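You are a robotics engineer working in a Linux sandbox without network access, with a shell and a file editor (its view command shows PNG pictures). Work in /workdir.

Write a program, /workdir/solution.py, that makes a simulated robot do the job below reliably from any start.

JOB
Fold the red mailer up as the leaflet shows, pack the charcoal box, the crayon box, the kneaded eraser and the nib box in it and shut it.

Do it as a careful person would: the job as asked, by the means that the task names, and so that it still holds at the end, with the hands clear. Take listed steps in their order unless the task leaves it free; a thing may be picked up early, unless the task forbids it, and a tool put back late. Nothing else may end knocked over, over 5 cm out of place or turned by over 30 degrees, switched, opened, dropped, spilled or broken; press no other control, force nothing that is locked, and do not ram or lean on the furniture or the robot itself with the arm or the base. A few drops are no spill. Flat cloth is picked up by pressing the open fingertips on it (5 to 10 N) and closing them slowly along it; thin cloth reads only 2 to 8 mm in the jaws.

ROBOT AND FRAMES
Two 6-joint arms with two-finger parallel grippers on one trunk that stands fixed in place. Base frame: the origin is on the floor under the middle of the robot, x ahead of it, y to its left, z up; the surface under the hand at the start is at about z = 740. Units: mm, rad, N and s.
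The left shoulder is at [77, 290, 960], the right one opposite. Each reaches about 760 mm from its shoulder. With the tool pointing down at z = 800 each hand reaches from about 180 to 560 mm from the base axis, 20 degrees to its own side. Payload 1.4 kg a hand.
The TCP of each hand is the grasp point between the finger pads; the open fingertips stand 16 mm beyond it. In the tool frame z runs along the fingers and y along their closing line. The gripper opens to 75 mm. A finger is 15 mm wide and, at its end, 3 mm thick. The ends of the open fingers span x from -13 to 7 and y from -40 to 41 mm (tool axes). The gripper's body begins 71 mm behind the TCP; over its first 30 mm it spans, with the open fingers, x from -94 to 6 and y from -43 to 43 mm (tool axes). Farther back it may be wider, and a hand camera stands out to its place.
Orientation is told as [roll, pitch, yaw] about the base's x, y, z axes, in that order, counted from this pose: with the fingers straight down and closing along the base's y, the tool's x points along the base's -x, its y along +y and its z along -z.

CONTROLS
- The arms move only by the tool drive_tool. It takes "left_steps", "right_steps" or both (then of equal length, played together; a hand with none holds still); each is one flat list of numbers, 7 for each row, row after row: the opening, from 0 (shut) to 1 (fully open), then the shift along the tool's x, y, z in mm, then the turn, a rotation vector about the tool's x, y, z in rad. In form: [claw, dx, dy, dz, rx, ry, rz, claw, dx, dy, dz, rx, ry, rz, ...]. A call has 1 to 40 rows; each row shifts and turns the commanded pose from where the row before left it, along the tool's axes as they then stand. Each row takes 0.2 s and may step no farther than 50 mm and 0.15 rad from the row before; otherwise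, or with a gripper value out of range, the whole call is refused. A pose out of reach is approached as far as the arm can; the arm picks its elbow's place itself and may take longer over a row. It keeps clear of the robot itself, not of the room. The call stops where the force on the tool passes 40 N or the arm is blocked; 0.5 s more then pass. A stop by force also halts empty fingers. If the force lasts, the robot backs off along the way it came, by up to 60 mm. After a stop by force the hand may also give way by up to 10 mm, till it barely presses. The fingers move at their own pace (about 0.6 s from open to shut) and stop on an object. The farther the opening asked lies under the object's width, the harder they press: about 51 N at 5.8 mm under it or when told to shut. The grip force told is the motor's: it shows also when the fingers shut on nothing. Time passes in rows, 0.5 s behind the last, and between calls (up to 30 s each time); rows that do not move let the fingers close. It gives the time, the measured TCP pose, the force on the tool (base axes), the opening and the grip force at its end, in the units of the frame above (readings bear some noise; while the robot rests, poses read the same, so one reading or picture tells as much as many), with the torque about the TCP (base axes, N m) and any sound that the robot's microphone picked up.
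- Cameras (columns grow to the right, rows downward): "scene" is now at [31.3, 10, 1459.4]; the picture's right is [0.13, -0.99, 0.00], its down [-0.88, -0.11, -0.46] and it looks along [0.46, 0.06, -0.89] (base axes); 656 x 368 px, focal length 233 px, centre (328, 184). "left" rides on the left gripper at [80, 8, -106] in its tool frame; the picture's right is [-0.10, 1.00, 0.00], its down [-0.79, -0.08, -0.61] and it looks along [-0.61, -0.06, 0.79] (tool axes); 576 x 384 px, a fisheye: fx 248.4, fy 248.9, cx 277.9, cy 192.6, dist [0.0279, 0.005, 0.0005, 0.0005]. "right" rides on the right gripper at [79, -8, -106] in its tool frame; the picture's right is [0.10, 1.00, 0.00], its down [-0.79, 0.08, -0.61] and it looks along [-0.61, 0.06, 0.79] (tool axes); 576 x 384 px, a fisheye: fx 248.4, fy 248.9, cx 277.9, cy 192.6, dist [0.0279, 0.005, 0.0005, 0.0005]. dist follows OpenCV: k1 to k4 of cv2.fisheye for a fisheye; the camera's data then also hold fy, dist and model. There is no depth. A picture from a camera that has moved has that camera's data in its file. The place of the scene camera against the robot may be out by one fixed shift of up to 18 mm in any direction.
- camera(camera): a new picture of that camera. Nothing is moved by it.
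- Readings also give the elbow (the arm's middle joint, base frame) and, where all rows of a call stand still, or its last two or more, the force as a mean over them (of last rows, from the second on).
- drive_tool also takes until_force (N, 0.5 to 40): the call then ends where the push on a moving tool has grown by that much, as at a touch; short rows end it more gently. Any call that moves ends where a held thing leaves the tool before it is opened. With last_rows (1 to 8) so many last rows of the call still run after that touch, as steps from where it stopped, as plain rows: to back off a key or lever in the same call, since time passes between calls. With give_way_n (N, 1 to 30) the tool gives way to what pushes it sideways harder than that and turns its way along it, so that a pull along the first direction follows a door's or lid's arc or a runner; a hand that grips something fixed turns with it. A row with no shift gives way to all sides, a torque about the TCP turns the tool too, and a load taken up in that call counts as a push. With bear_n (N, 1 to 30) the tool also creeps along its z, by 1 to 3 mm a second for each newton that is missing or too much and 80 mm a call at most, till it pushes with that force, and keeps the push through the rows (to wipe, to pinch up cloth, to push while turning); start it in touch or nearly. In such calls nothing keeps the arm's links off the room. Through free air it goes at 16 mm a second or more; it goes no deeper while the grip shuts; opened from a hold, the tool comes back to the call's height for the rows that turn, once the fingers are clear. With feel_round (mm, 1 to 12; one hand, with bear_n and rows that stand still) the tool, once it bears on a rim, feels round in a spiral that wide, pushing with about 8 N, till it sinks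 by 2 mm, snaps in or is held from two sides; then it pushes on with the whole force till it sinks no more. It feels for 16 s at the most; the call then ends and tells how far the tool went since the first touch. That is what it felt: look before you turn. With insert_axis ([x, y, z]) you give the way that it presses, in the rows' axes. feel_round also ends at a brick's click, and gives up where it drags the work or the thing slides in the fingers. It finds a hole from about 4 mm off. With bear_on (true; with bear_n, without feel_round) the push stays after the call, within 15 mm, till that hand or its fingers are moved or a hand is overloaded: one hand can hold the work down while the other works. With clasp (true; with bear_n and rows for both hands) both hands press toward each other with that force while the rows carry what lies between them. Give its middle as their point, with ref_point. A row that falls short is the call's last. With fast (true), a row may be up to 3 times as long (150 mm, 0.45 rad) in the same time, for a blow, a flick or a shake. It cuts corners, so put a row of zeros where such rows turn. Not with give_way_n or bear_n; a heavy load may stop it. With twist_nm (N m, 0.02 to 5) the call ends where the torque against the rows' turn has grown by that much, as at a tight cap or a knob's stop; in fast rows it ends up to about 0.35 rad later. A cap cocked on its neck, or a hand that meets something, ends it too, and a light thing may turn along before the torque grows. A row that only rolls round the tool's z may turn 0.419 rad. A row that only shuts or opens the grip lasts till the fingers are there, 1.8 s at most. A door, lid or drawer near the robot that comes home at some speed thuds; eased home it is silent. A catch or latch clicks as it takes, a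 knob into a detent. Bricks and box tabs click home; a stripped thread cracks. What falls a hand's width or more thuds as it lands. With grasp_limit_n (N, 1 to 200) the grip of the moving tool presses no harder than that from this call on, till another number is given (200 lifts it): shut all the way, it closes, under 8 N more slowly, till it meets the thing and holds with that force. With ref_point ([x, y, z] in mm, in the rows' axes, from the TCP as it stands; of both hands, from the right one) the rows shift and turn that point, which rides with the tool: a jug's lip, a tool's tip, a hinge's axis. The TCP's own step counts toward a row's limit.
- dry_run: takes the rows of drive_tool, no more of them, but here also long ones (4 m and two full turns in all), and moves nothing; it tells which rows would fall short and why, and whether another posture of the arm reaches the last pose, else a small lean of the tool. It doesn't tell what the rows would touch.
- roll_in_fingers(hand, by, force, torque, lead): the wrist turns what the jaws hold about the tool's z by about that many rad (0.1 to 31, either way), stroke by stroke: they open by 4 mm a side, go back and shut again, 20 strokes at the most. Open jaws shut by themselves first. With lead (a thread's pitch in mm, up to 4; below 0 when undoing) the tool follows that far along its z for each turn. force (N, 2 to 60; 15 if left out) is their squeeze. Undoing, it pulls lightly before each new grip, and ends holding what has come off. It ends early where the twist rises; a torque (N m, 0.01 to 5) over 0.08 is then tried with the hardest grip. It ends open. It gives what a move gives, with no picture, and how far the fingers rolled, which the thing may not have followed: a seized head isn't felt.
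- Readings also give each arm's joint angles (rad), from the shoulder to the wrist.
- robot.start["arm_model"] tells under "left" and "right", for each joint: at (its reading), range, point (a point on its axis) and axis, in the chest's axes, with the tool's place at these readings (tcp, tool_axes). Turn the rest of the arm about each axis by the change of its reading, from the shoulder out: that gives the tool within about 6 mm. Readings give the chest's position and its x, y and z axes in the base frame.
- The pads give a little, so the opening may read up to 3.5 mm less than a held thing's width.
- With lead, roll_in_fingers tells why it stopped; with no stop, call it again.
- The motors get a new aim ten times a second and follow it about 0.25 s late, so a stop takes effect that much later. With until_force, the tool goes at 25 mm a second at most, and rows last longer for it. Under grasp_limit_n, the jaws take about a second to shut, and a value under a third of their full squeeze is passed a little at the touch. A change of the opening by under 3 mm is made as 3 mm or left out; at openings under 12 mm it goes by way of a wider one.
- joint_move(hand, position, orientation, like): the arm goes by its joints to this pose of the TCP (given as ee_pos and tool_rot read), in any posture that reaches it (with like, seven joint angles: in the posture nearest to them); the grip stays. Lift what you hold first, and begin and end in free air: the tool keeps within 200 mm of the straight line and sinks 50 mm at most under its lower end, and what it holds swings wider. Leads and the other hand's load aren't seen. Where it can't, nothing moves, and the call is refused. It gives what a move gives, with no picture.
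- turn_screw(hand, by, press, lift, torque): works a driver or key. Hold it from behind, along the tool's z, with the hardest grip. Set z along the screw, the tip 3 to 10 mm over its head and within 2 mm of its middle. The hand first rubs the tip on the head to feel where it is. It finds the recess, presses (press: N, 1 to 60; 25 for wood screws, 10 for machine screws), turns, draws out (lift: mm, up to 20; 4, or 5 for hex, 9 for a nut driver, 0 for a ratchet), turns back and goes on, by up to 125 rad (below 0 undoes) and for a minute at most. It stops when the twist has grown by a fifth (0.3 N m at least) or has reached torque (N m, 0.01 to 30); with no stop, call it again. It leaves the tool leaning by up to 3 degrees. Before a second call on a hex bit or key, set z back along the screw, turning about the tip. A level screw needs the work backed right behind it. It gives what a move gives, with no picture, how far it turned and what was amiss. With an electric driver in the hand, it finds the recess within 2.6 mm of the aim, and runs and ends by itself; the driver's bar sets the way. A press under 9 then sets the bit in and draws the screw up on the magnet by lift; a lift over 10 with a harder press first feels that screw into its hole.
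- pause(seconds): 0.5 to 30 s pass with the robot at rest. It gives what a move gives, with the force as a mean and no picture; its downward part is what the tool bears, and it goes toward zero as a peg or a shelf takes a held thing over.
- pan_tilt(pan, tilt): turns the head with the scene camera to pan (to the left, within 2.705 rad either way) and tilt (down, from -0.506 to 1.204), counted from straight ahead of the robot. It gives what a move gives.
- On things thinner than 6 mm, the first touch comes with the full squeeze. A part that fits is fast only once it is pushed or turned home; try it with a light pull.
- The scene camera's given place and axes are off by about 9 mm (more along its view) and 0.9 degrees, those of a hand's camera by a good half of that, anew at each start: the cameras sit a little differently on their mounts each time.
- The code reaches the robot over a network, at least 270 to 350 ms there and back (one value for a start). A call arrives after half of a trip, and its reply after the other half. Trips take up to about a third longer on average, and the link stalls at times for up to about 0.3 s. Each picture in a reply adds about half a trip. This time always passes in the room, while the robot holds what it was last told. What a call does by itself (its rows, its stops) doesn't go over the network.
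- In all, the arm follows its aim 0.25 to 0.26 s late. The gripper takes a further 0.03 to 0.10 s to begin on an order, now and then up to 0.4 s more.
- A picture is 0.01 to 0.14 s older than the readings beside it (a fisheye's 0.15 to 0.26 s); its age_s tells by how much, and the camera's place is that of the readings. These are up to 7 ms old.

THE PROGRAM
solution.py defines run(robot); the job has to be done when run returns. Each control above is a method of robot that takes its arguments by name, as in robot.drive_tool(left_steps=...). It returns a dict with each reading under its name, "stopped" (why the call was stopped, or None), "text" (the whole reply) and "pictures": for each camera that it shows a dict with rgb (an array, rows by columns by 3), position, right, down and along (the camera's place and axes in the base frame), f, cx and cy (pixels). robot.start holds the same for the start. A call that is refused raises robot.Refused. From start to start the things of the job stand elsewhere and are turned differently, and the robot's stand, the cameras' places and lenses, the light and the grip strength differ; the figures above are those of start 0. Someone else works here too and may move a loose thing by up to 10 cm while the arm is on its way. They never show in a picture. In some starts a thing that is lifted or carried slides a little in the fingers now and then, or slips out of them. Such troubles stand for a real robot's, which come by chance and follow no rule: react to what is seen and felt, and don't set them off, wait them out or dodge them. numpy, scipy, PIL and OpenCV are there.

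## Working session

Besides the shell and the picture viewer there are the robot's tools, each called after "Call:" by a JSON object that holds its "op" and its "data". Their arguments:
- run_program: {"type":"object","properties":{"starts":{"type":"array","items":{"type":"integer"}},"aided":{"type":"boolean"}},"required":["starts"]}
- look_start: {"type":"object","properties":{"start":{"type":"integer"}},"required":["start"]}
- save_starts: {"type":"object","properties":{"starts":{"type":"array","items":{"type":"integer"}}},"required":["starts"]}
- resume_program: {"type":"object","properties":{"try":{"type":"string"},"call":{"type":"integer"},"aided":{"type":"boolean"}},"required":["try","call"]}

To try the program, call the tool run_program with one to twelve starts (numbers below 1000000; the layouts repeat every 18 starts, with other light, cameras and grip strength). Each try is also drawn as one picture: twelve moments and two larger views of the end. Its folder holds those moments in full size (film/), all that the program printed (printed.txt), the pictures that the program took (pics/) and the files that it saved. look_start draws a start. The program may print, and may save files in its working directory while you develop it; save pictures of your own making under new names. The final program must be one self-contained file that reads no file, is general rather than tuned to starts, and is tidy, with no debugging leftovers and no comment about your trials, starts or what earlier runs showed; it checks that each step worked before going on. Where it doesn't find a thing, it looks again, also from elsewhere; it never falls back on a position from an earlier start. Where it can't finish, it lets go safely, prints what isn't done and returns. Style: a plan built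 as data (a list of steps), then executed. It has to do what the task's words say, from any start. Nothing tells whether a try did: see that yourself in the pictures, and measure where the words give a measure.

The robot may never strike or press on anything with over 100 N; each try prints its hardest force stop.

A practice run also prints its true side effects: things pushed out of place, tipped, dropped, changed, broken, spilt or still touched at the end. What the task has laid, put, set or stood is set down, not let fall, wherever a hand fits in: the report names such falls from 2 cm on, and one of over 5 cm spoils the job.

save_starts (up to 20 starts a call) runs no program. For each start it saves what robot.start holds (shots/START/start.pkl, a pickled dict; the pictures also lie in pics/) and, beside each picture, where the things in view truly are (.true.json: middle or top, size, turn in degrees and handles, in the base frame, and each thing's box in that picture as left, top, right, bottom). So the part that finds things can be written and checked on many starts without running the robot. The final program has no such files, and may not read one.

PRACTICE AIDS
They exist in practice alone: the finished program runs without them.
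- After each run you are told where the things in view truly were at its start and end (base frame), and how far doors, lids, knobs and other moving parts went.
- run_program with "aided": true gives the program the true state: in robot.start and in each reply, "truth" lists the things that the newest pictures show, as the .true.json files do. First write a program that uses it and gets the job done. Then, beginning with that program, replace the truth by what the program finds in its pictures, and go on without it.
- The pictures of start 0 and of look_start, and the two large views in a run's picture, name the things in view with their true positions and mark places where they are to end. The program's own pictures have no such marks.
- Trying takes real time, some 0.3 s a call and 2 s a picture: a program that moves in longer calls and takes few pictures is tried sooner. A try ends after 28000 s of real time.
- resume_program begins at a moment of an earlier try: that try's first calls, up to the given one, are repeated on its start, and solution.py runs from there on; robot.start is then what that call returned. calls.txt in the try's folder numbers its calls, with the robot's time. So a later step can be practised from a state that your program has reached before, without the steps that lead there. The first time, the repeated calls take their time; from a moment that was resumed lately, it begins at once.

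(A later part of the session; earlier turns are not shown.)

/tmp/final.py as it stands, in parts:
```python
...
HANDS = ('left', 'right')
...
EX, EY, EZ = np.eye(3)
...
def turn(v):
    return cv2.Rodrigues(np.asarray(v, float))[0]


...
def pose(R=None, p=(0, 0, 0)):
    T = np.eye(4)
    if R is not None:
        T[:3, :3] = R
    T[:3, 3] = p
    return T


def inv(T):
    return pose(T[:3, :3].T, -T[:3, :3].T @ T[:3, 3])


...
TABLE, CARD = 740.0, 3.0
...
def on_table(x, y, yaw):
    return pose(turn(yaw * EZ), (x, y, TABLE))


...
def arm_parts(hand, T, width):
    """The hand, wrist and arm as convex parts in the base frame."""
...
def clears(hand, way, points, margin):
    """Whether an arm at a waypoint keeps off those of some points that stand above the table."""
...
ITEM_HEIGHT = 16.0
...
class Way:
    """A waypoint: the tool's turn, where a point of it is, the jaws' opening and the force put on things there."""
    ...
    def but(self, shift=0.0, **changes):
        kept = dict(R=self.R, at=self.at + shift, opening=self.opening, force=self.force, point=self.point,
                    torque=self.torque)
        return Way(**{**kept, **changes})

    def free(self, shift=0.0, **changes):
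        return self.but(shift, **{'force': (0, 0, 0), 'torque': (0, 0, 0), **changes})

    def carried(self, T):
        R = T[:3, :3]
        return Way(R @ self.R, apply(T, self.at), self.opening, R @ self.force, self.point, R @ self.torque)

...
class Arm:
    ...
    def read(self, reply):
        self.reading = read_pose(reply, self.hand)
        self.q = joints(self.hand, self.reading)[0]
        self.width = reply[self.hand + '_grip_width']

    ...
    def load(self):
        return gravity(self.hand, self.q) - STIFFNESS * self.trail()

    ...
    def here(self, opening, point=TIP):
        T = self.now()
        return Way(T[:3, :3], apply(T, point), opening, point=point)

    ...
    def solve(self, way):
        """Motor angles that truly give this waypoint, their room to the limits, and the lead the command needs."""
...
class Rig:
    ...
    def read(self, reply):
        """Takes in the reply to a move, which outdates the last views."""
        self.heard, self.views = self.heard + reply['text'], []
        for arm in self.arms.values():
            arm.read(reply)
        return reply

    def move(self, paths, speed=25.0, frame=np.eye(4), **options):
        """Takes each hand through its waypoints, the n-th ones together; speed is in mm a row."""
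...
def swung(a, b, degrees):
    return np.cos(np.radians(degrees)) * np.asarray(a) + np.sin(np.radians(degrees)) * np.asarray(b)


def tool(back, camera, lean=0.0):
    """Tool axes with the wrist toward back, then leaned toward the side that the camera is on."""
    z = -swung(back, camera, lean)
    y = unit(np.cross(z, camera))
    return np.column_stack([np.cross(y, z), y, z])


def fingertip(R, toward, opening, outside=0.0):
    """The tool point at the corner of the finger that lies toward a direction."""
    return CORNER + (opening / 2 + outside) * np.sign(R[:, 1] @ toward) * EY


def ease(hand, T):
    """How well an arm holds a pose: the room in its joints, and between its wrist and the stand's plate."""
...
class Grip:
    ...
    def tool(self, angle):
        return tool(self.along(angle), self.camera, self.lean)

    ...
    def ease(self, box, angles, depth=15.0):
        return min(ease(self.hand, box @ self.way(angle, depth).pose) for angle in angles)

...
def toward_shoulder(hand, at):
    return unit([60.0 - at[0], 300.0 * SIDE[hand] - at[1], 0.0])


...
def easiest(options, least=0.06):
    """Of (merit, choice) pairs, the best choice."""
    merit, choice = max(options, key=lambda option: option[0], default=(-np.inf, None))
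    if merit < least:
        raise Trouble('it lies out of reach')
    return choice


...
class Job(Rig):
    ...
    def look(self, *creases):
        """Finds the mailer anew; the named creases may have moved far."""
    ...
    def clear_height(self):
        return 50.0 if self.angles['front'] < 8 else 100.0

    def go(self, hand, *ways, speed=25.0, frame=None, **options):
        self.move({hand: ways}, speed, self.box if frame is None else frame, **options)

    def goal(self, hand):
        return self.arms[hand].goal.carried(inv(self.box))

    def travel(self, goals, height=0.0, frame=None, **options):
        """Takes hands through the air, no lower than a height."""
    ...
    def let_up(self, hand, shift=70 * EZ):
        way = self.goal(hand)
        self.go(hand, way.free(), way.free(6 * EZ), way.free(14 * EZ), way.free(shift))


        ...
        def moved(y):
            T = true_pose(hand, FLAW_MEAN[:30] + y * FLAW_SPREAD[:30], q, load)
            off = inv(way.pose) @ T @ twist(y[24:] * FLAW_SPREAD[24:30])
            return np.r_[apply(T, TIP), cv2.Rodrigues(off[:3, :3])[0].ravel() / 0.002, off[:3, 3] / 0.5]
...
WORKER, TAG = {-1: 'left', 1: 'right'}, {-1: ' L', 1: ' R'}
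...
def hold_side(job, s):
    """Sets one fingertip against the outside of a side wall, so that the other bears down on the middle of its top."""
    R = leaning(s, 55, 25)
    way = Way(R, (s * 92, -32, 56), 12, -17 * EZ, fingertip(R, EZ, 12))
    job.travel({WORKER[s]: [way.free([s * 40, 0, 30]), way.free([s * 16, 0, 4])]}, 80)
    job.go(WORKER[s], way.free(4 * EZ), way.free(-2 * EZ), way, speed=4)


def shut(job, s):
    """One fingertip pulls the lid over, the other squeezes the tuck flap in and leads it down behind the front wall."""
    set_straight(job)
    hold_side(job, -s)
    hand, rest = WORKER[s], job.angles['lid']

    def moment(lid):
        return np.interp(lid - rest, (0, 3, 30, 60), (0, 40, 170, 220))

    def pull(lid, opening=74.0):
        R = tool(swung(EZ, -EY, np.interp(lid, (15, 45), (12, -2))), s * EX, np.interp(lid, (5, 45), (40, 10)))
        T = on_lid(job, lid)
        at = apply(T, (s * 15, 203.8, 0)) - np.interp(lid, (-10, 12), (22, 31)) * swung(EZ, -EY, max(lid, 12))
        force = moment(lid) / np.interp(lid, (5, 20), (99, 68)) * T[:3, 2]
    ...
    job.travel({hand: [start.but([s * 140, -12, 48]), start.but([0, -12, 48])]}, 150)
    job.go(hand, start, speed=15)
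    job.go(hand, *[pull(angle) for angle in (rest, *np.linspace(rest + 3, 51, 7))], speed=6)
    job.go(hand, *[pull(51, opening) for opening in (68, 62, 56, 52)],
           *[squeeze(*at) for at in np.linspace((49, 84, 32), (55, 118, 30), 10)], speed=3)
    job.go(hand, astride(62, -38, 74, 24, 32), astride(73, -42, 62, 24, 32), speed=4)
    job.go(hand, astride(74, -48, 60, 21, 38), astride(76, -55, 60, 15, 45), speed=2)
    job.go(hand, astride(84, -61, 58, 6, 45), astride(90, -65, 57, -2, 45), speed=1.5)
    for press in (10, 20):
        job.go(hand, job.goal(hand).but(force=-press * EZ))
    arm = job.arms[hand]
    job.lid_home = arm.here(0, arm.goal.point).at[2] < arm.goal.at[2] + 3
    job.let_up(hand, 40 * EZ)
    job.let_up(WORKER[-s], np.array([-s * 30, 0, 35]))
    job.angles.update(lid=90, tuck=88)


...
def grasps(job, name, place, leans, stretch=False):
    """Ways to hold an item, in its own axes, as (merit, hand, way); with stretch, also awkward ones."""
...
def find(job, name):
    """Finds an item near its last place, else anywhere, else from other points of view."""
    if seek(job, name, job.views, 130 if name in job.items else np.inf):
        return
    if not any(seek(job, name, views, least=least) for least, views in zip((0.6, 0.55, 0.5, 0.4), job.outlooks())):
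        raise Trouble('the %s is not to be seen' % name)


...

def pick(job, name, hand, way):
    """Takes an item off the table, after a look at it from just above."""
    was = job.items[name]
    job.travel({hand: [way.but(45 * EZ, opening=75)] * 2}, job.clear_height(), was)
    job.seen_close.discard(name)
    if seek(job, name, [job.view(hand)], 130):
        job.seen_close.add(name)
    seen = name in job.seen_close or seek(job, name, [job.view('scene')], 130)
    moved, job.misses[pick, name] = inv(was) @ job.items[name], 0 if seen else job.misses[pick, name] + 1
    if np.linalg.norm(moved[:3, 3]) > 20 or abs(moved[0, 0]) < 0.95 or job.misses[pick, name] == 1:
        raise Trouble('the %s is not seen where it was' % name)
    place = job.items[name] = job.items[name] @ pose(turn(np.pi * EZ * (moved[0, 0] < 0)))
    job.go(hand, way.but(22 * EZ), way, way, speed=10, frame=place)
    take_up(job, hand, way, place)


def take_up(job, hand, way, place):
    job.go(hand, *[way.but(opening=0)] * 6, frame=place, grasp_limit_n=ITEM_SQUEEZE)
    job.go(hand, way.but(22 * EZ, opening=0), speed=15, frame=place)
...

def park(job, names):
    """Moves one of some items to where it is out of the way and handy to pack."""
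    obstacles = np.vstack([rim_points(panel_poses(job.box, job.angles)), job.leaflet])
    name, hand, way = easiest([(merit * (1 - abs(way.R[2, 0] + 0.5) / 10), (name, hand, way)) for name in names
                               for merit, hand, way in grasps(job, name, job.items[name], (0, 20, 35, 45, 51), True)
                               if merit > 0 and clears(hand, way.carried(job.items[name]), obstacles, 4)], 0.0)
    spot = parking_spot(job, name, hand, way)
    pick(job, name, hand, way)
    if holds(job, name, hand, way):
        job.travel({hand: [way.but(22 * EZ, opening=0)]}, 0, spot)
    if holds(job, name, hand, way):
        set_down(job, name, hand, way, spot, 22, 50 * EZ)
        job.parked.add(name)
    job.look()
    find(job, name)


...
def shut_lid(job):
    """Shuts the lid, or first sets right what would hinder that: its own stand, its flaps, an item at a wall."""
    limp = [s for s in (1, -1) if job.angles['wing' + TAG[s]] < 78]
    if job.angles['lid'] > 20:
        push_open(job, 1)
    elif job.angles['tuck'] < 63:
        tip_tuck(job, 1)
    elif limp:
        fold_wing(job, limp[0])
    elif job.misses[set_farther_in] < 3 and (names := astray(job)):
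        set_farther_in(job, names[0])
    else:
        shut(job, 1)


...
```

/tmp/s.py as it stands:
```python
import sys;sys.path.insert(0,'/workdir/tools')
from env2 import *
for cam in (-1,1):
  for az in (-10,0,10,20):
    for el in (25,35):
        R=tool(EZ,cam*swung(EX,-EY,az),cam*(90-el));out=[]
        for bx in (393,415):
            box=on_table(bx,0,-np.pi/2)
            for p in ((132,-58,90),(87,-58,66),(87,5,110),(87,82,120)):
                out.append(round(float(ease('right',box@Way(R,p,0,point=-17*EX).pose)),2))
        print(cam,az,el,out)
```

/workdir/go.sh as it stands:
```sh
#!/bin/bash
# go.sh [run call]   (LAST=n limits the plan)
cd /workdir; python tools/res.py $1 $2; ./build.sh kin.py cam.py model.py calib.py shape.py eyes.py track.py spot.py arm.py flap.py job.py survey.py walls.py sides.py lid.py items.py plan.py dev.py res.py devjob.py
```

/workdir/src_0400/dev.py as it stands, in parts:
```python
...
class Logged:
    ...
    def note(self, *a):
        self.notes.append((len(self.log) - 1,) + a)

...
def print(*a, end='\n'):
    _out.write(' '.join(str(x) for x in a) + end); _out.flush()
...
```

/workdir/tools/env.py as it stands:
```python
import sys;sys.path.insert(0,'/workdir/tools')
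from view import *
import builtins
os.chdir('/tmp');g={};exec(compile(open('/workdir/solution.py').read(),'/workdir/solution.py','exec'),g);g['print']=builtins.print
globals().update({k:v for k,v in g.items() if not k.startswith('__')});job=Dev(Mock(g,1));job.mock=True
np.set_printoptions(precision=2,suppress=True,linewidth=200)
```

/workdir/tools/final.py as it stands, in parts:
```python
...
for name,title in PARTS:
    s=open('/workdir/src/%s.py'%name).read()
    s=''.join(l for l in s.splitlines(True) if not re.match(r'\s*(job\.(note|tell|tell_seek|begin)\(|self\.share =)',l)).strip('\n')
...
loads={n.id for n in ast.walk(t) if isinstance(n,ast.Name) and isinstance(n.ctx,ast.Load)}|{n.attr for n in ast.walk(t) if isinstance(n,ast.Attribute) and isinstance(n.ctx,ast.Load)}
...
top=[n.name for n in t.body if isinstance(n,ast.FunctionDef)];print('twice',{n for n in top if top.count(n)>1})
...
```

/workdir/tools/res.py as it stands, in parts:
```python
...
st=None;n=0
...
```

View /workdir/pics/t.png

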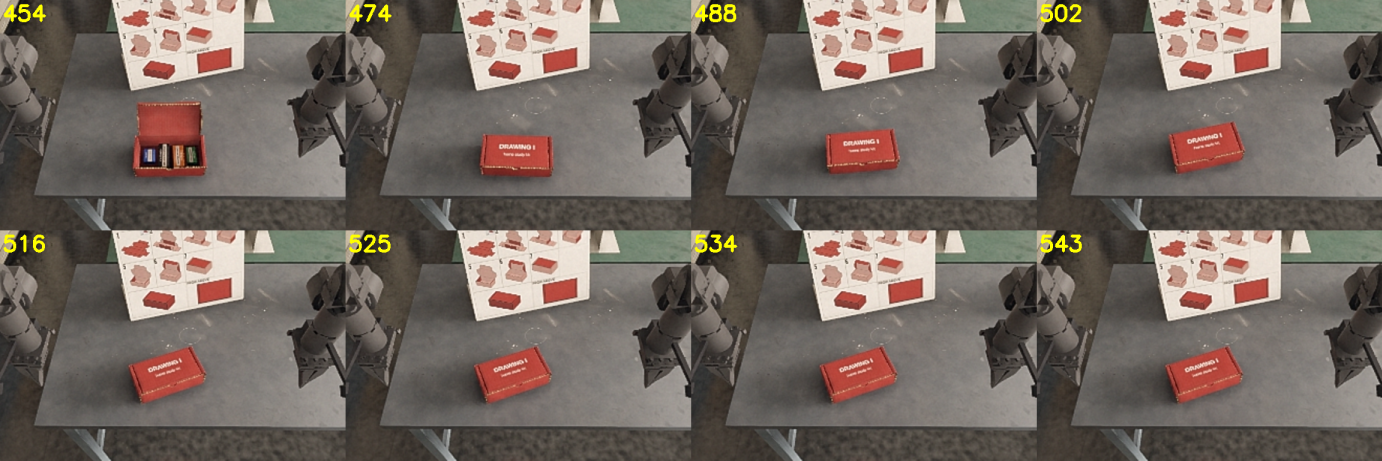

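```bash
cd /workdir && cp solution.py /workdir/data/final_106.py && cat > /tmp/e.py <<'E'
def sub(f,a,b):
    p='/workdir/src/%s.py'%f;s=open(p).read();assert s.count(a)==1,(f,a,s.count(a));open(p,'w').write(s.replace(a,b))
sub('lid','''def shut(job, s):
''','''def press_lid(job, s):
    """Presses a lid that is all but shut down, and feels whether it has gone all the way."""
    hand, R = WORKER[s], tool(swung(EZ, -EY, -2), s * EX, 10)
    way = Way(R, (s * 15, -65, 57), 45, -2 * EZ, fingertip(R, -EY, 45, 0.7))
    if not job.goal(hand).force.any():
        job.travel({hand: [way.free(45 * EZ), way.free(25 * EZ)]}, 100)
        job.go(hand, way, speed=4)
    for press in (10, 20):
        job.go(hand, way.but(force=-press * EZ))
        job.note('press', hand, *HANDS)
        job.lid_home = job.arms[hand].here(0, way.point).at[2] < TABLE + way.at[2] + 3
    job.misses[press_lid] += 1
    job.let_up(hand, 40 * EZ)


def shut(job, s):
''')
sub('lid','''    for press in (10, 20):
        job.go(hand, job.goal(hand).but(force=-press * EZ))
        job.note('press', hand, *HANDS)
    arm = job.arms[hand]
    job.lid_home = arm.here(0, arm.goal.point).at[2] < arm.goal.at[2] + 3
    job.let_up(hand, 40 * EZ)
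''','''    press_lid(job, s)
''')
sub('lid','''    hold_side(job, -s)
    hand, rest = WORKER[s], job.angles['lid']
''','''    hold_side(job, -s)
    hand, rest, job.misses[press_lid] = WORKER[s], job.angles['lid'], 0
''')
sub('items','''    if job.angles['lid'] > 20:
''','''    if job.angles['lid'] > 76 and job.misses[press_lid] < 2:
        press_lid(job, 1)
    elif job.angles['lid'] > 20:
''')
sub('items','''def pick(job, name, hand, way):
    """Takes an item off the table, after a look at it from just above."""
    was = job.items[name]
    job.travel({hand: [way.but(45 * EZ, opening=75)] * 2}, job.clear_height(), was)
''','''def look_closely(job, name, hand, above):
    """An item's place as it is seen from just above, provided that it still lies about there."""
    was = job.items[name]
    job.travel({hand: [above] * 2}, job.clear_height(), was)
''')
sub('items','''    place = job.items[name] = job.items[name] @ pose(turn(np.pi * EZ * (moved[0, 0] < 0)))
''','''    job.items[name] = job.items[name] @ pose(turn(np.pi * EZ * (moved[0, 0] < 0)))
    return job.items[name]


def pick(job, name, hand, way):
    place = look_closely(job, name, hand, way.but(45 * EZ, opening=75))
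''')
sub('items','''def park(job, names):
''','''def draw_nearer(job, names, obstacles):
    """Draws one of some items that cannot be grasped where they lie toward a shoulder, with a fingertip on its top."""
    options = []
    for name, hand, lean, s in product(names, HANDS, (44, 50, 56, 62), (-1, 1)):
        at = job.items[name][:3, 3]
        inward = toward_shoulder(hand, at)
        R = tool(swung(EZ, inward, lean), s * np.cross(EZ, inward))
        way = Way(R, at + 4 * inward + ITEM_HEIGHT * EZ, 0, -4 * EZ, fingertip(R, -EZ, 0, 2.5) - 6 * EX)
        room = min(0.2, job.arms[hand].solve(way)[1], ease(hand, way.but(45 * EZ).pose))
        if room > 0 and clears(hand, way, obstacles, 4):
            options.append((room * (1 - lean / 500), (name, hand, way.carried(inv(job.items[name])), inward)))
    name, hand, way, inward = easiest(options, 0.0)
    way = way.carried(look_closely(job, name, hand, way.free(45 * EZ)))
    drawn = way.but(55 * inward, force=way.force + 2 * inward)
    job.move({hand: [way.free(8 * EZ), way.free(), way, way, drawn, drawn.free(), drawn.free(45 * EZ)]}, 5)
    job.items[name] = pose(None, 55 * inward) @ job.items[name]
    job.seen_close.discard(name)
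    job.look()
    find(job, name)


def park(job, names):
''')
sub('items','''    name, hand, way = easiest([(merit * (1 - abs(way.R[2, 0] + 0.5) / 10), (name, hand, way)) for name in names
                               for merit, hand, way in grasps(job, name, job.items[name], (0, 20, 35, 45, 51), True)
                               if merit > 0 and clears(hand, way.carried(job.items[name]), obstacles, 4)], 0.0)
''','''    options = [(merit * (1 - abs(way.R[2, 0] + 0.5) / 10), (name, hand, way)) for name in names
               for merit, hand, way in grasps(job, name, job.items[name], (0, 20, 35, 45, 51), True)
               if merit > 0.02 and clears(hand, way.carried(job.items[name]), obstacles, 4)]
    if not options:
        draw_nearer(job, names, obstacles)
        return
    name, hand, way = easiest(options, 0.0)
''')
E
python /tmp/e.py && LAST=3 ./go.sh && python tools/final.py /tmp/final.py; cat > /tmp/b.py <<'E'
import sys;sys.path.insert(0,'/workdir/tools')
from env import *
import pickle
S=pickle.load(open('/workdir/runs/104_start58/states.pkl','rb'));st=pickle.loads(S[88])
for h,d in st.pop('arms').items(): d['goal']=Way(*d['goal']);job.arms[h].__dict__.update(d)
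job.__dict__.update(st)
for x in (684,710,735):
  at=np.array([x,3,740.])
  print(x,'grasp',round(max(m for m,_,_ in grasps(job,'kneaded eraser',on_table(x,3,np.radians(-84)),(45,51),True)),2))
  for hand in HANDS:
    out=[]
    for lean,s in product((44,50,56,62),(-1,1)):
        inward=toward_shoulder(hand,at);R=tool(swung(EZ,inward,lean),s*np.cross(EZ,inward))
        way=Way(R,at+4*inward+16*EZ,0,-4*EZ,fingertip(R,-EZ,0,2.5)-6*EX)
        out.append('%d/%d: %.2f %.2f z%d'%(lean,s,job.arms[hand].solve(way)[1],ease(hand,way.but(45*EZ).pose),np.vstack(arm_parts(hand,way.pose,0))[:,2].min()-740))
    print('  ',hand,*out,sep=' | ')
E
python /tmp/b.py
```

```text
unused set()
undefined set()
twice set()
2183 lines; over 120: 0 over 132: []
no doc []
684 grasp -0.01
   | left | 44/-1: 0.00 0.07 z16 | 44/1: -0.00 0.07 z16 | 50/-1: 0.09 0.17 z16 | 50/1: 0.08 0.17 z16 | 56/-1: 0.16 0.25 z16 | 56/1: 0.15 0.25 z16 | 62/-1: 0.21 0.31 z13 | 62/1: 0.21 0.31 z13
   | right | 44/-1: 0.10 0.06 z16 | 44/1: 0.10 0.06 z16 | 50/-1: 0.19 0.16 z16 | 50/1: 0.19 0.16 z16 | 56/-1: 0.25 0.24 z16 | 56/1: 0.26 0.24 z16 | 62/-1: 0.31 0.30 z13 | 62/1: 0.31 0.30 z13
710 grasp -0.12
   | left | 44/-1: -0.11 -0.04 z16 | 44/1: -0.12 -0.04 z16 | 50/-1: -0.03 0.05 z16 | 50/1: -0.03 0.05 z16 | 56/-1: 0.04 0.13 z16 | 56/1: 0.04 0.13 z16 | 62/-1: 0.10 0.20 z13 | 62/1: 0.09 0.20 z13
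   | right | 44/-1: -0.01 -0.06 z16 | 44/1: -0.01 -0.06 z16 | 50/-1: 0.07 0.04 z16 | 50/1: 0.07 0.04 z16 | 56/-1: 0.14 0.12 z16 | 56/1: 0.14 0.12 z16 | 62/-1: 0.19 0.18 z13 | 62/1: 0.19 0.18 z13
735 grasp -0.23
   | left | 44/-1: -0.23 -0.16 z16 | 44/1: -0.23 -0.16 z16 | 50/-1: -0.14 -0.06 z16 | 50/1: -0.14 -0.06 z16 | 56/-1: -0.07 0.02 z16 | 56/1: -0.07 0.02 z16 | 62/-1: -0.01 0.08 z13 | 62/1: -0.02 0.08 z13
   | right | 44/-1: -0.13 -0.17 z16 | 44/1: -0.13 -0.17 z16 | 50/-1: -0.04 -0.07 z16 | 50/1: -0.04 -0.07 z16 | 56/-1: 0.03 0.01 z16 | 56/1: 0.03 0.01 z16 | 62/-1: 0.08 0.07 z13 | 62/1: 0.08 0.07 z13
```

Call:
{"op": "run_program", "data": {"starts": [94], "aided": true}}

```text
start 94: the program ran to its end; ended at 257 s after 98 calls; force stops 0; side effects: none; picture: runs/108_start94/film.png
truly, at the start (base frame, mm): red mailer middle [486.0, -78.0, 741.0], turned 139.0 degrees; charcoal box middle [588.0, 147.0, 748.0], turned -32.0 degrees; red mailer inside top [484.0, -81.0, 743.0], turned 139.0 degrees; crayon box middle [408.0, -434.0, 748.0], turned -154.0 degrees; kneaded eraser middle [657.0, 52.0, 748.0], turned -87.0 degrees; nib box middle [548.0, -340.0, 748.0], turned 42.0 degrees; red mailer tuck flap middle [339.0, -250.0, 741.0], turned to -0.0 degrees (shut 90.0, open 0.0); red mailer lid middle [386.0, -195.0, 741.0], turned to -0.0 degrees (shut 90.0, open 0.0); red mailer right lid wing middle [305.0, -127.0, 741.0], turned to 0.0 degrees (shut 90.0, open 0.0); red mailer back wall middle [436.0, -137.0, 741.0], turned to -0.0 degrees (shut 90.0, open 0.0); red mailer left lid wing middle [466.0, -265.0, 741.0], turned to 0.0 degrees (shut 90.0, open 0.0); red mailer right back ear middle [347.0, -60.0, 741.0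], turned to 0.0 degrees (shut 90.0, open 0.0); red mailer left back ear middle [526.0, -212.0, 741.0], turned to 0.0 degrees (shut 90.0, open 0.0); red mailer right outer wall middle [391.0, 4.0, 741.0], turned to -0.0 degrees (shut 90.0, open 0.0); red mailer right wall top middle [369.0, 23.0, 741.0], turned to -0.0 degrees (shut 90.0, open 0.0); red mailer left outer wall middle [581.0, -159.0, 741.0], turned to -0.0 degrees (shut 90.0, open 0.0)
truly, at the end (base frame, mm): red mailer middle [486.0, -78.0, 741.0], turned 139.0 degrees; charcoal box middle [602.0, 230.0, 748.0], turned 1.0 degrees; red mailer inside top [484.0, -81.0, 743.0], turned 139.0 degrees; crayon box middle [408.0, -434.0, 748.0], turned -154.0 degrees; kneaded eraser middle [570.0, 301.0, 748.0], turned -29.0 degrees; nib box middle [540.0, -356.0, 748.0], turned 31.0 degrees; red mailer tuck flap middle [339.0, -250.0, 741.0], turned to -0.0 degrees (shut 90.0, open 0.0); red mailer lid middle [386.0, -195.0, 741.0], turned to -0.0 degrees (shut 90.0, open 0.0); red mailer left lid wing middle [466.0, -265.0, 741.0], turned to 0.0 degrees (shut 90.0, open 0.0); red mailer right lid wing middle [305.0, -127.0, 741.0], turned to 0.0 degrees (shut 90.0, open 0.0); red mailer back wall middle [436.0, -137.0, 741.0], turned to -0.0 degrees (shut 90.0, open 0.0); red mailer left back ear middle [526.0, -212.0, 741.0], turned to 0.0 degrees (shut 90.0, open 0.0); red mailer right back ear middle [347.0, -60.0, 741.0], turned to 0.0 degrees (shut 90.0, open 0.0); red mailer right inner wall middle [347.0, 42.0, 741.0], turned to -0.0 degrees (shut 90.0, open 0.0); red mailer right front ear middle [447.0, 57.0, 741.0], turned to -0.0 degrees (shut 90.0, open 0.0); red mailer left outer wall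 middle [581.0, -159.0, 741.0], turned to -0.0 degrees (shut 90.0, open 0.0)
truly, parts that move: red mailer tuck flap turns from 90 (shut) to 0 (open) degrees: -0 at the start, -0 to -0 on the way, -0 at the end; red mailer lid turns from 90 (shut) to 0 (open) degrees: -0 at the start, -0 to -0 on the way, -0 at the end; red mailer right lid wing turns from 90 (shut) to 0 (open) degrees: 0 at the start, 0 to 0 on the way, 0 at the end; red mailer back wall turns from 90 (shut) to 0 (open) degrees: -0 at the start, -0 to -0 on the way, -0 at the end; red mailer left lid wing turns from 90 (shut) to 0 (open) degrees: 0 at the start, 0 to 0 on the way, 0 at the end; red mailer right back ear turns from 90 (shut) to 0 (open) degrees: 0 at the start, 0 to 0 on the way, 0 at the end; red mailer left back ear turns from 90 (shut) to 0 (open) degrees: 0 at the start, 0 to 0 on the way, 0 at the end; red mailer right outer wall turns from 90 (shut) to 0 (open) degrees: -0 at the start, -0 to -0 on the way, -0 at the end
```

```bash
cd /workdir && ls && wc -l src/*.py | tail -30 && cat runs/108_start94/out.txt | head -60 && cat go.sh && cat src/devjob.py
```

```text
build.sh
data
geo0.py
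go.sh
out.sh
pics
runs
shots
solution.py
src
src_0030
src_0300
src_0400
src_0733
src_0810
src_1130
src_1300
src_1630
src_2215
start0
tools
x.sh
    60 src/devjob_old.py
    10 src/drop.py
    47 src/exp1.py
    42 src/exp2.py
    63 src/exp3.py
    18 src/exp4.py
   110 src/eyes.py
    94 src/flap.py
   297 src/items.py
   137 src/job.py
   106 src/kin.py
   158 src/lid.py
    43 src/m1.py
    56 src/m2.py
    13 src/m3.py
    10 src/m4.py
    11 src/m5.py
     2 src/m6.py
    11 src/m7.py
    15 src/m8.py
    94 src/model.py
    90 src/plan.py
     4 src/res.py
    42 src/shape.py
   214 src/sides.py
    67 src/spot.py
   154 src/survey.py
   172 src/track.py
   200 src/walls.py
  2676 total
== 0 find the mailer and measure the arms t=0
    28 [0.3 4.1 5.7 2.3 6.7 3.5 4.  2.1 4.6 1.5 2.5 1.6 3.6 4.4 3.2 2.9 2.3 3.7 1.2 1.5 3.  1.7 2.4 1.5 2.6 5.1 3.4 0.2] [483.65973375 -84.30152091   2.42107511] 788.0
    near 341.0 [[ 788.  -244.   740. ]
 [ 825.5  188.   990. ]]
== 58 find the things to pack t=142
== 58 make room t=142
  72 look q 0.93 moved [1 0 0]  | true [0 0 0]  
    seek nib box ['s', 'l', 'r'] 0.49 [ 535.  -364.     1.1] err [-1. -1. 31.]
== 72 make room t=183
  85 look q 0.92 moved [0 0 0]  | true [0 0 0]  
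== 85 make room t=219
    seek kneaded eraser ['l'] 1.76 [664.   41.   -1.5] err [ 4.  9. -1.]
  98 look q 0.92 moved [0 0 0]  | true [0 0 0]  
DONE
cpu 49
#!/bin/bash
# go.sh [run call]   (LAST=n limits the plan)
cd /workdir; python tools/res.py $1 $2; ./build.sh kin.py cam.py model.py calib.py shape.py eyes.py track.py spot.py arm.py flap.py job.py survey.py walls.py sides.py lid.py items.py plan.py dev.py res.py devjob.py
import traceback,time as _time
SHORT={'front wall':'front','back wall':'back','lid':'lid','lid tuck flap':'tuck','tuck flap':'tuck'}
for _t,_n in (('L','left'),('R','right')):
    SHORT.update({_n+' '+k:v+' '+_t for k,v in {'front ear':'front ear','back ear':'back ear','outer wall':'outer','wall top':'top','inner wall':'inner','lid wing':'wing'}.items()})
class Dev(Job):
    def __init__(s,robot):
        if RESUME: robot.start['pictures']={h:dict(position=[0,0,0],right=[1,0,0],down=[0,1,0],along=[0,0,1]) for h in HANDS}
        Job.__init__(s,robot); s.r=robot; s.off=None; s.true=None; s.ang={}; s.things={}; s.fresh=set(); s.shots=[]; s.looks=[]; s.step=0; s.told={}
        if RESUME:
            st=_pk.loads(RESUME)
            for h,d in st.pop('arms').items(): d['goal']=Way(*d['goal']);s.arms[h].__dict__.update(d)
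            s.__dict__.update(st)
            if s.leaflet is None: s.leaflet=np.array([(s.far+.15*z,y,740+z) for y in range(-250,110,10) for z in range(0,260,10)])
    def n(s): return FIRST+len(s.r.log)-1
    def tell(s,*a): print('   ',*a)
    def tell_seek(s,name,views,merit,place):
        e=(place_of(inv(s.off@s.things[name])@place)*[1,1,57.3]) if name in s.things and s.off is not None else np.zeros(3);e[2]=(e[2]+90)%180-90
        if merit<0.75 or np.abs(e).max()>5: print('    seek',name,[v.name[0] for v in views],round(merit,2),place_of(place).round(1),'err',e.round())
    def begin(s,step):
        s.step=PLAN.index(step);s.r.states[s.n()]=s.state()
        print('==',s.n(),step.name,'t=%d'%[l[2]['time_s'] for l in s.r.log if 'time_s' in l[2]][-1])
    def state(s):
        st={k:v for k,v in s.__dict__.items() if k not in('r','robot','arms','views','shots','looks','heard','misses')}
        st['arms']={h:dict(a.__dict__,goal=(a.goal.R,a.goal.at,a.goal.opening,a.goal.force,a.goal.point,a.goal.torque)) for h,a in s.arms.items()}
        return _pk.dumps(st)
    def move(s,*a,**k):
        n=len(s.heard)
        try: Job.move(s,*a,**k)
        finally:
            ex=[l for l in s.heard[n:].replace('time_s','\ntime_s').split('\n') if l and not l.startswith(('left_','right_','left joints','right joints','chest','head','time','stops so'))]
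            if ex: print('%4d TEXT'%s.n(),[l[:75] for l in ex])
            s.r.states[s.n()]=s.state()
    def shot(s,c):
        x=Job.shot(s,c);s.shots.append((s.n(),dict(x.__dict__,picture=dict(x.picture,rgb=cv2.imencode('.png',x.picture['rgb'])[1]))))
        for t in s.r.log[-1][2].get('truth',[]):
            if t['name']=='red mailer': s.true=on_table(*t['centre'][:2],np.radians(t['yaw'])); s.m=t
            elif 'now' in t: n=SHORT.get(t['name'][11:],t['name'][11:]);s.ang[n]=t['now'];s.fresh.add(n)
            elif 'centre' in t and 'yaw' in t: s.things[t['name']]=on_table(*t['centre'][:2],np.radians(t['yaw']))
        return x
    def truly(s):
        if s.true is None: return print()
        if s.off is None: s.off=s.box@inv(s.true)
        new={k:v for k,v in s.ang.items() if abs(v-s.told.get(k,0))>2.5};s.told.update(new)
        print(' | true',(place_of(inv(s.box)@s.off@s.true)*[1,1,57.3]).round().astype(int),'z %d tilt %d'%(s.m['centre'][2]-741,s.m['tilt']) if s.m['tilt'] else '',{k:round(v) for k,v in new.items()} or '')
    def note(s,tag,h,*cams):
        a=s.arms[h];g=s.goal(h)
        print('%4d'%s.n(),tag,h[0],'off',(s.where(h,g.point)-g.at).round().astype(int),'F',(s.box[:3,:3].T@a.felt(g.point)).round().astype(int),'w',a.width,end='')
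        if 'truth' in s.r.start:
            for c in dict.fromkeys(cams or [h]): s.shot(c)
        s.truly()
    def look(s,*creases):
        s.fresh=set();before=(s.box.copy(),dict(s.angles));s.share=-1
        try: Job.look(s,*creases)
        finally:
            s.looks.append((s.n(),len(s.views),before,creases,s.box.copy(),dict(s.angles),{k:s.ang[k] for k in s.fresh}))
            print('%4d look q %.2f moved'%(s.n(),s.share),(place_of(inv(before[0])@s.box)*[1,1,57.3]).round().astype(int),{k:round(s.angles[k]) for k in s.angles if k in creases or abs(s.angles[k]-before[1][k])>2.5} or '',
                  *['ERR %s %+d'%(k,s.angles[k]-s.ang[k]) for k in s.fresh if k in (*WATCHED,*creases) and abs(s.angles[k]-s.ang[k])>4],end='');s.truly()
            s.r.states[s.n()]=s.state()
def run(robot):
    robot=Logged(robot);job=Dev(robot)
    try:
        if RESUME: job.look()
        for step in PLAN[[p.name for p in PLAN].index(FROM) if FROM else job.step:LAST]:
            if not carry_out(job,step): print('FAILED',step.name);back_off(job);break
        else: print('DONE')
    except Exception: print(traceback.format_exc()[-1200:])
    finally:
        print('cpu',round(_time.process_time()));robot.dump();_pk.dump((job.shots,job.looks,job.flaws,job.off),open('shots.pkl','wb'))
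```

```bash
cd /workdir && cat src/items.py
```

```text
SLOTS = {'kneaded eraser': -60.0, 'nib box': 63.0, 'charcoal box': -17.0, 'crayon box': 24.0}
ITEM_SQUEEZE, PACK_LEAN = 8.0, 39.0
PADS = np.array([2.0, 0.0, 11.0])
SEEN_INSIDE = {'kneaded eraser': 0.5, 'nib box': 0.5, 'charcoal box': 0.28, 'crayon box': 0.52}
FOLDED = {**dict.fromkeys(PANELS, 90.0), 'floor': 0.0, 'lid': -27.0}


def gap_to(name, place, points):
    """How far the nearest of some points is from an item."""
    half = np.r_[ITEMS[name], ITEM_HEIGHT] / 2
    return np.linalg.norm(np.maximum(np.abs(apply(inv(place), points) - half * EZ) - half, 0), axis=-1).min()


def grasps(job, name, place, leans, stretch=False):
    """Ways to hold an item, in its own axes, as (merit, hand, way); with stretch, also awkward ones."""
    length, width = ITEMS[name]
    sides = [(s * EX, width, length) for s in (-1, 1)] + [(s * EY, length, width) for s in (-1, 1) if stretch]
    for hand, (camera, span, depth), lean, near in product(HANDS, sides, leans, (0, 1) if stretch else (0,)):
        way = Way(tool(EZ, camera, lean), 9.5 * EZ + near * (depth / 2 - 7) * camera, min(75.0, span + 22), point=PADS)
        tips = apply(place @ way.pose, TIP + block((-8, 8), (-way.opening / 2 - 3, way.opening / 2 + 3), [0]))
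        if span < 72 and all(gap_to(other, at, tips) > 3 for other, at in job.items.items() if other != name):
            room = min(ease(hand, place @ way.but(z * EZ).pose) for z in (0, 35))
            if stretch:
                room = min(room, job.arms[hand].solve(way.carried(place))[1] + 0.02)
            yield min(room, 0.1 if span > 60 or near or lean > 48 else 0.4 if span > width else 0.5), hand, way


def way_in(hand, way, x, y=4.0, yaw=0.0):
    """An item's poses from beside the box, over its side wall and in under the lid's flaps, to a place on its floor."""
    roll, spin = turn(-0.004 * x * EY), turn((yaw - np.sign(way.R[0, 0]) * np.pi / 2) * EZ)
    stages = [(-165 * SIDE[hand], -34, 25, 0), (-150 * SIDE[hand], -34, 66, 8), (x, -29, 66, 8), (x, -6, 64, 8),
              (x, -4, 35, 8), (x, -1, 15, 4), (x, 0, 0, 0)]
    return [pose(roll @ turn(np.radians(pitch) * EX) @ spin, (across, y + ahead, CARD + up + 0.06 * abs(x)))
            for across, ahead, up, pitch in stages]


def packing_grasp(job, name, place, margin):
    """The best way to take an item to the folded box without brushing that, as (merit, hand, way)."""
    obstacles = np.vstack([rim_points(panel_poses(job.facing(), FOLDED)), job.leaflet])
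    for room, hand, way in sorted(grasps(job, name, place, [PACK_LEAN]), key=lambda option: -option[0]):
        beside = way.carried(job.facing() @ way_in(hand, way, SLOTS[name])[0])
        path = [way.carried(place), *arc(hand, way.but(22 * EZ).carried(place), beside)[:-1]]
        if room > 0.06 and all(clears(hand, at, obstacles, margin) for at in path):
            return room, hand, way
    return -1.0, None, None


def in_the_way(job, name, place, margin):
    """Whether an item there lies where the blank will sweep or the hands will work."""
    corners = apply(place, footprint(name, margin))
    middles = np.array([apply(box, MIDDLE) for box in slide(job.box, job.sideways())])
    return (np.linalg.norm(corners[:, None] - middles, axis=2).min() < 228
            or ((corners[:, 0] < middles[-1, 0] + 45) & (np.abs(corners[:, 1] + 35) < 305)).any())


def parking_spot(job, name, hand, way):
    """A place for an item that is out of the way, apart from the others and handy to pack from."""
    options, start = [], job.items[name][:3, 3]
    for x, y in product(np.arange(job.near + 60, job.far - 60, 20), np.arange(-400, job.leftmost + 1, 20)):
        for yaw in np.radians([0, -30 * np.sign(y)]) if y * SIDE[hand] > 200 else ():
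            spot = on_table(x, y, yaw + np.pi * (way.R[0, 0] > 0.5))
            if in_the_way(job, name, spot, 10) or any(gap_to(other, at, apply(spot, footprint(name))) < 35
                                                      for other, at in job.items.items() if other != name):
                continue
            room = min(ease(hand, spot @ way.pose), packing_grasp(job, name, spot, 25)[0], 0.35)
            options.append((room - np.linalg.norm(spot[:3, 3] - start) / 3000, spot))
    return easiest(options)


def seek(job, name, views, reach=np.inf, least=0.6):
    """Notes where views show an item best, within reach of its last place; tells whether they do."""
    last = job.items[name][:2, 3] if name in job.items else np.zeros(2)
    low, high = np.maximum(last - reach, (job.near + 10, -490)), np.minimum(last + reach, (job.far + 80, 490))
    leaflet = block(*zip(job.leaflet.min(0), job.leaflet.max(0)))
    merit, place = max((spot_item(view.without([leaflet], 2).balanced(), name, low, high) for view in views),
                       key=lambda match: match[0], default=(0.0, BENCH))
    job.tell_seek(name, views, merit, place)
    unmoved = np.linalg.norm(place[:2, 3] - last) < (30 if name in job.seen_close else 12)
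    seen = merit > (0.25 if unmoved else least)
    if seen and not (unmoved and name in job.seen_close):
        job.items[name] = place
    return seen


def find(job, name):
    """Finds an item near its last place, else anywhere, else from other points of view."""
    if seek(job, name, job.views, 130 if name in job.items else np.inf):
        return
    if not any(seek(job, name, views, least=least) for least, views in zip((0.6, 0.55, 0.5, 0.4), job.outlooks())):
        raise Trouble('the %s is not to be seen' % name)


def is_inside(job, name):
    """Whether an item is seen in the box's red light, or was last known there and is seen nowhere else."""
    view, middle = job.views[0].balanced((1.8, 2.3, 2.3)), job.box[:2, 3]
    merit, place = spot_item(view, name, middle - (30, 75), middle + (30, 75), CARD)
    job.tell_seek(name + ' inside', [view], merit, place)
    if merit > SEEN_INSIDE[name]:
        job.items[name] = place
    else:
        seek(job, name, job.views)
    return (np.abs(place_of(inv(job.box) @ job.items[name])[:2]) < (90, 50)).all()


def find_items(job):
    for name in ITEMS:
        find(job, name)
    job.leftmost = max(345.0, *[place[1, 3] for place in job.items.values()])


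def look_closely(job, name, hand, above):
    """An item's place as it is seen from just above, provided that it still lies about there."""
    was = job.items[name]
    job.travel({hand: [above] * 2}, job.clear_height(), was)
    job.seen_close.discard(name)
    if seek(job, name, [job.view(hand)], 130):
        job.seen_close.add(name)
    seen = name in job.seen_close or seek(job, name, [job.view('scene')], 130)
    moved, job.misses[pick, name] = inv(was) @ job.items[name], 0 if seen else job.misses[pick, name] + 1
    if np.linalg.norm(moved[:3, 3]) > 20 or abs(moved[0, 0]) < 0.95 or job.misses[pick, name] == 1:
        raise Trouble('the %s is not seen where it was' % name)
    job.items[name] = job.items[name] @ pose(turn(np.pi * EZ * (moved[0, 0] < 0)))
    return job.items[name]


def pick(job, name, hand, way):
    place = look_closely(job, name, hand, way.but(45 * EZ, opening=75))
    job.go(hand, way.but(22 * EZ), way, way, speed=10, frame=place)
    take_up(job, hand, way, place)


def take_up(job, hand, way, place):
    job.go(hand, *[way.but(opening=0)] * 6, frame=place, grasp_limit_n=ITEM_SQUEEZE)
    job.go(hand, way.but(22 * EZ, opening=0), speed=15, frame=place)


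def holds(job, name, hand, way):
    """Notes an item as being where a hand has taken it; tells whether it is still in the jaws."""
    job.items[name] = on_table(*place_of(job.arms[hand].goal.pose @ inv(way.pose)))
    job.seen_close.discard(name)
    return job.arms[hand].laden()


def set_down(job, name, hand, way, place, spare, away):
    job.go(hand, way.but(6 * EZ, opening=0), way.but(-EZ, opening=0), way.but(-EZ, opening=0), speed=6, frame=place)
    opened, job.items[name] = way.but(opening=job.arms[hand].width + spare), place
    job.go(hand, opened, opened, opened.but(0.25 * away), opened.but(away), speed=15, frame=place, grasp_limit_n=200)


def misplaced(job):
    """The items that are in the way or awkward to pack; of one that has been parked, a little less is asked."""
    def amiss(name, place):
        margin, clearance, room = (-10, 8, 0.08) if name in job.parked else (0, 14, 0.2)
        return in_the_way(job, name, place, margin) or packing_grasp(job, name, place, clearance)[0] < room
    return [name for name, place in job.items.items() if amiss(name, place)]


def draw_nearer(job, names, obstacles):
    """Draws one of some items that cannot be grasped where they lie toward a shoulder, with a fingertip on its top."""
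    options = []
    for name, hand, lean, s in product(names, HANDS, (44, 50, 56, 62), (-1, 1)):
        at = job.items[name][:3, 3]
        inward = toward_shoulder(hand, at)
        R = tool(swung(EZ, inward, lean), s * np.cross(EZ, inward))
        way = Way(R, at + 4 * inward + ITEM_HEIGHT * EZ, 0, -4 * EZ, fingertip(R, -EZ, 0, 2.5) - 6 * EX)
        room = min(0.2, job.arms[hand].solve(way)[1], ease(hand, way.but(45 * EZ).pose))
        if room > 0 and clears(hand, way, obstacles, 4):
            options.append((room * (1 - lean / 500), (name, hand, way.carried(inv(job.items[name])), inward)))
    name, hand, way, inward = easiest(options, 0.0)
    way = way.carried(look_closely(job, name, hand, way.free(45 * EZ)))
    drawn = way.but(55 * inward, force=way.force + 2 * inward)
    job.move({hand: [way.free(8 * EZ), way.free(), way, way, drawn, drawn.free(), drawn.free(45 * EZ)]}, 5)
    job.items[name] = pose(None, 55 * inward) @ job.items[name]
    job.seen_close.discard(name)
    job.look()
    find(job, name)


def park(job, names):
    """Moves one of some items to where it is out of the way and handy to pack."""
    obstacles = np.vstack([rim_points(panel_poses(job.box, job.angles)), job.leaflet])
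    options = [(merit * (1 - abs(way.R[2, 0] + 0.5) / 10), (name, hand, way)) for name in names
               for merit, hand, way in grasps(job, name, job.items[name], (0, 20, 35, 45, 51), True)
               if merit > 0.02 and clears(hand, way.carried(job.items[name]), obstacles, 4)]
    if not options:
        draw_nearer(job, names, obstacles)
        return
    name, hand, way = easiest(options, 0.0)
    spot = parking_spot(job, name, hand, way)
    pick(job, name, hand, way)
    if holds(job, name, hand, way):
        job.travel({hand: [way.but(22 * EZ, opening=0)]}, 0, spot)
    if holds(job, name, hand, way):
        set_down(job, name, hand, way, spot, 22, 50 * EZ)
        job.parked.add(name)
    job.look()
    find(job, name)


def make_room(job):
    for name in misplaced(job):
        find(job, name)
    park(job, misplaced(job))


def lower_in(job, name, hand, way, poses, first):
    """Sets an item down on the box's floor and draws the hand out; tells whether the item was still held."""
    if holds(job, name, hand, way):
        job.go(hand, *[way.but(opening=0).carried(at) for at in poses[first:6]], speed=12)
    held = holds(job, name, hand, way)
    if held:
        set_down(job, name, hand, way, job.box @ poses[6], 5, 20 * EZ)
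    job.go(hand, *[way.but(opening=job.goal(hand).opening).carried(at).but(-5 * EY) for at in poses[2:0:-1]])
    return held


def bring_in(job, name):
    """Carries an item from the table to its place in the row; tells whether it was set down there."""
    find(job, name)
    _, hand, way = packing_grasp(job, name, job.items[name], 5)
    if hand is None:
        park(job, [name])
        return False
    poses, held = way_in(hand, way, SLOTS[name]), way.but(opening=0)
    pick(job, name, hand, way)
    if holds(job, name, hand, way):
        job.travel({hand: [held.carried(poses[0])]})
    if not holds(job, name, hand, way):
        return False
    job.go(hand, held.carried(poses[1]), held.carried(poses[2]))
    return lower_in(job, name, hand, way, poses, 3)


def lay_straight(job, name):
    """Takes up an item that has fallen into the box and sets it down clear of the front wall; tells whether it did."""
    (x, y, yaw), (length, width) = place_of(inv(job.box) @ job.items[name]), ITEMS[name]
    hand, behind = WORKER[1 if x > 0 else -1], np.clip(-y, 0, length / 2 - 10)
    way = Way(tool(EZ, EX, np.interp(y + behind, (-35, 0), (10, PACK_LEAN))), (-behind, 0, 9.5), width + 11, point=PADS)
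    poses = way_in(hand, way, x, y, np.clip(yaw % np.pi - np.pi / 2, -0.6, 0.6))
    job.misses[lay_straight, name] += 1
    job.travel({hand: [way.carried(at) for at in poses[1:3]]}, 90)
    job.go(hand, *[way.carried(at) for at in poses[3:]], speed=10)
    take_up(job, hand, way, job.box @ poses[6])
    return lower_in(job, name, hand, way, way_in(hand, way, SLOTS[name], min(y + 14, 4.0)), 5)


def pack(job, name):
    set_straight(job)
    fallen = job.misses[pack, name] and is_inside(job, name)
    job.misses[pack, name] += 1
    laid = lay_straight(job, name) if fallen else bring_in(job, name)
    job.look()
    if is_inside(job, name) and (laid or job.misses[lay_straight, name] > 1):
        job.packed.add(name)


def overhang(job, name):
    """How far a packed item reaches toward a side wall, beyond where the lid's wing passes it with room to spare."""
    return np.abs(apply(inv(job.box) @ job.items[name], footprint(name))[:, 0]).max() - 79


def astray(job):
    return [name for name, x in SLOTS.items() if abs(x) > 40 and is_inside(job, name) and overhang(job, name) > 4]


def set_farther_in(job, name):
    """Takes an item that lies at a side wall by its two ends and sets it down clear of that."""
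    place, (x, y, _) = job.items[name], place_of(inv(job.box) @ job.items[name])
    s = 1 if x > 0 else -1
    hand, shift = WORKER[s], -s * overhang(job, name) * job.box[:3, 0]
    R = tool(swung(EZ, -EY, np.clip(y + 2, 6, 12)), s * EX)
    way = Way(R, (x - 2 * s, y, CARD + 10.5), ITEMS[name][0] + 12, point=PADS)
    above = [way.but(at=(s * 160, -30, 80)), way.but(at=(s * 62, -30, 80)), way.but([-4 * s, -6, 50])]
    held = way.carried(inv(place) @ job.box)
    job.misses[set_farther_in] += 1
    job.travel({hand: above}, 80)
    job.go(hand, way, way, speed=8)
    take_up(job, hand, held, place)
    set_down(job, name, hand, held, pose(None, shift) @ place, 8, 25 * EZ)
    job.go(hand, *above[::-1])


def shut_lid(job):
    """Shuts the lid, or first sets right what would hinder that: its own stand, its flaps, an item at a wall."""
    limp = [s for s in (1, -1) if job.angles['wing' + TAG[s]] < 78]
    if job.angles['lid'] > 76 and job.misses[press_lid] < 2:
        press_lid(job, 1)
    elif job.angles['lid'] > 20:
        push_open(job, 1)
    elif job.angles['tuck'] < 63:
        tip_tuck(job, 1)
    elif limp:
        fold_wing(job, limp[0])
    elif job.misses[set_farther_in] < 3 and (names := astray(job)):
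        set_farther_in(job, names[0])
    else:
        shut(job, 1)
```

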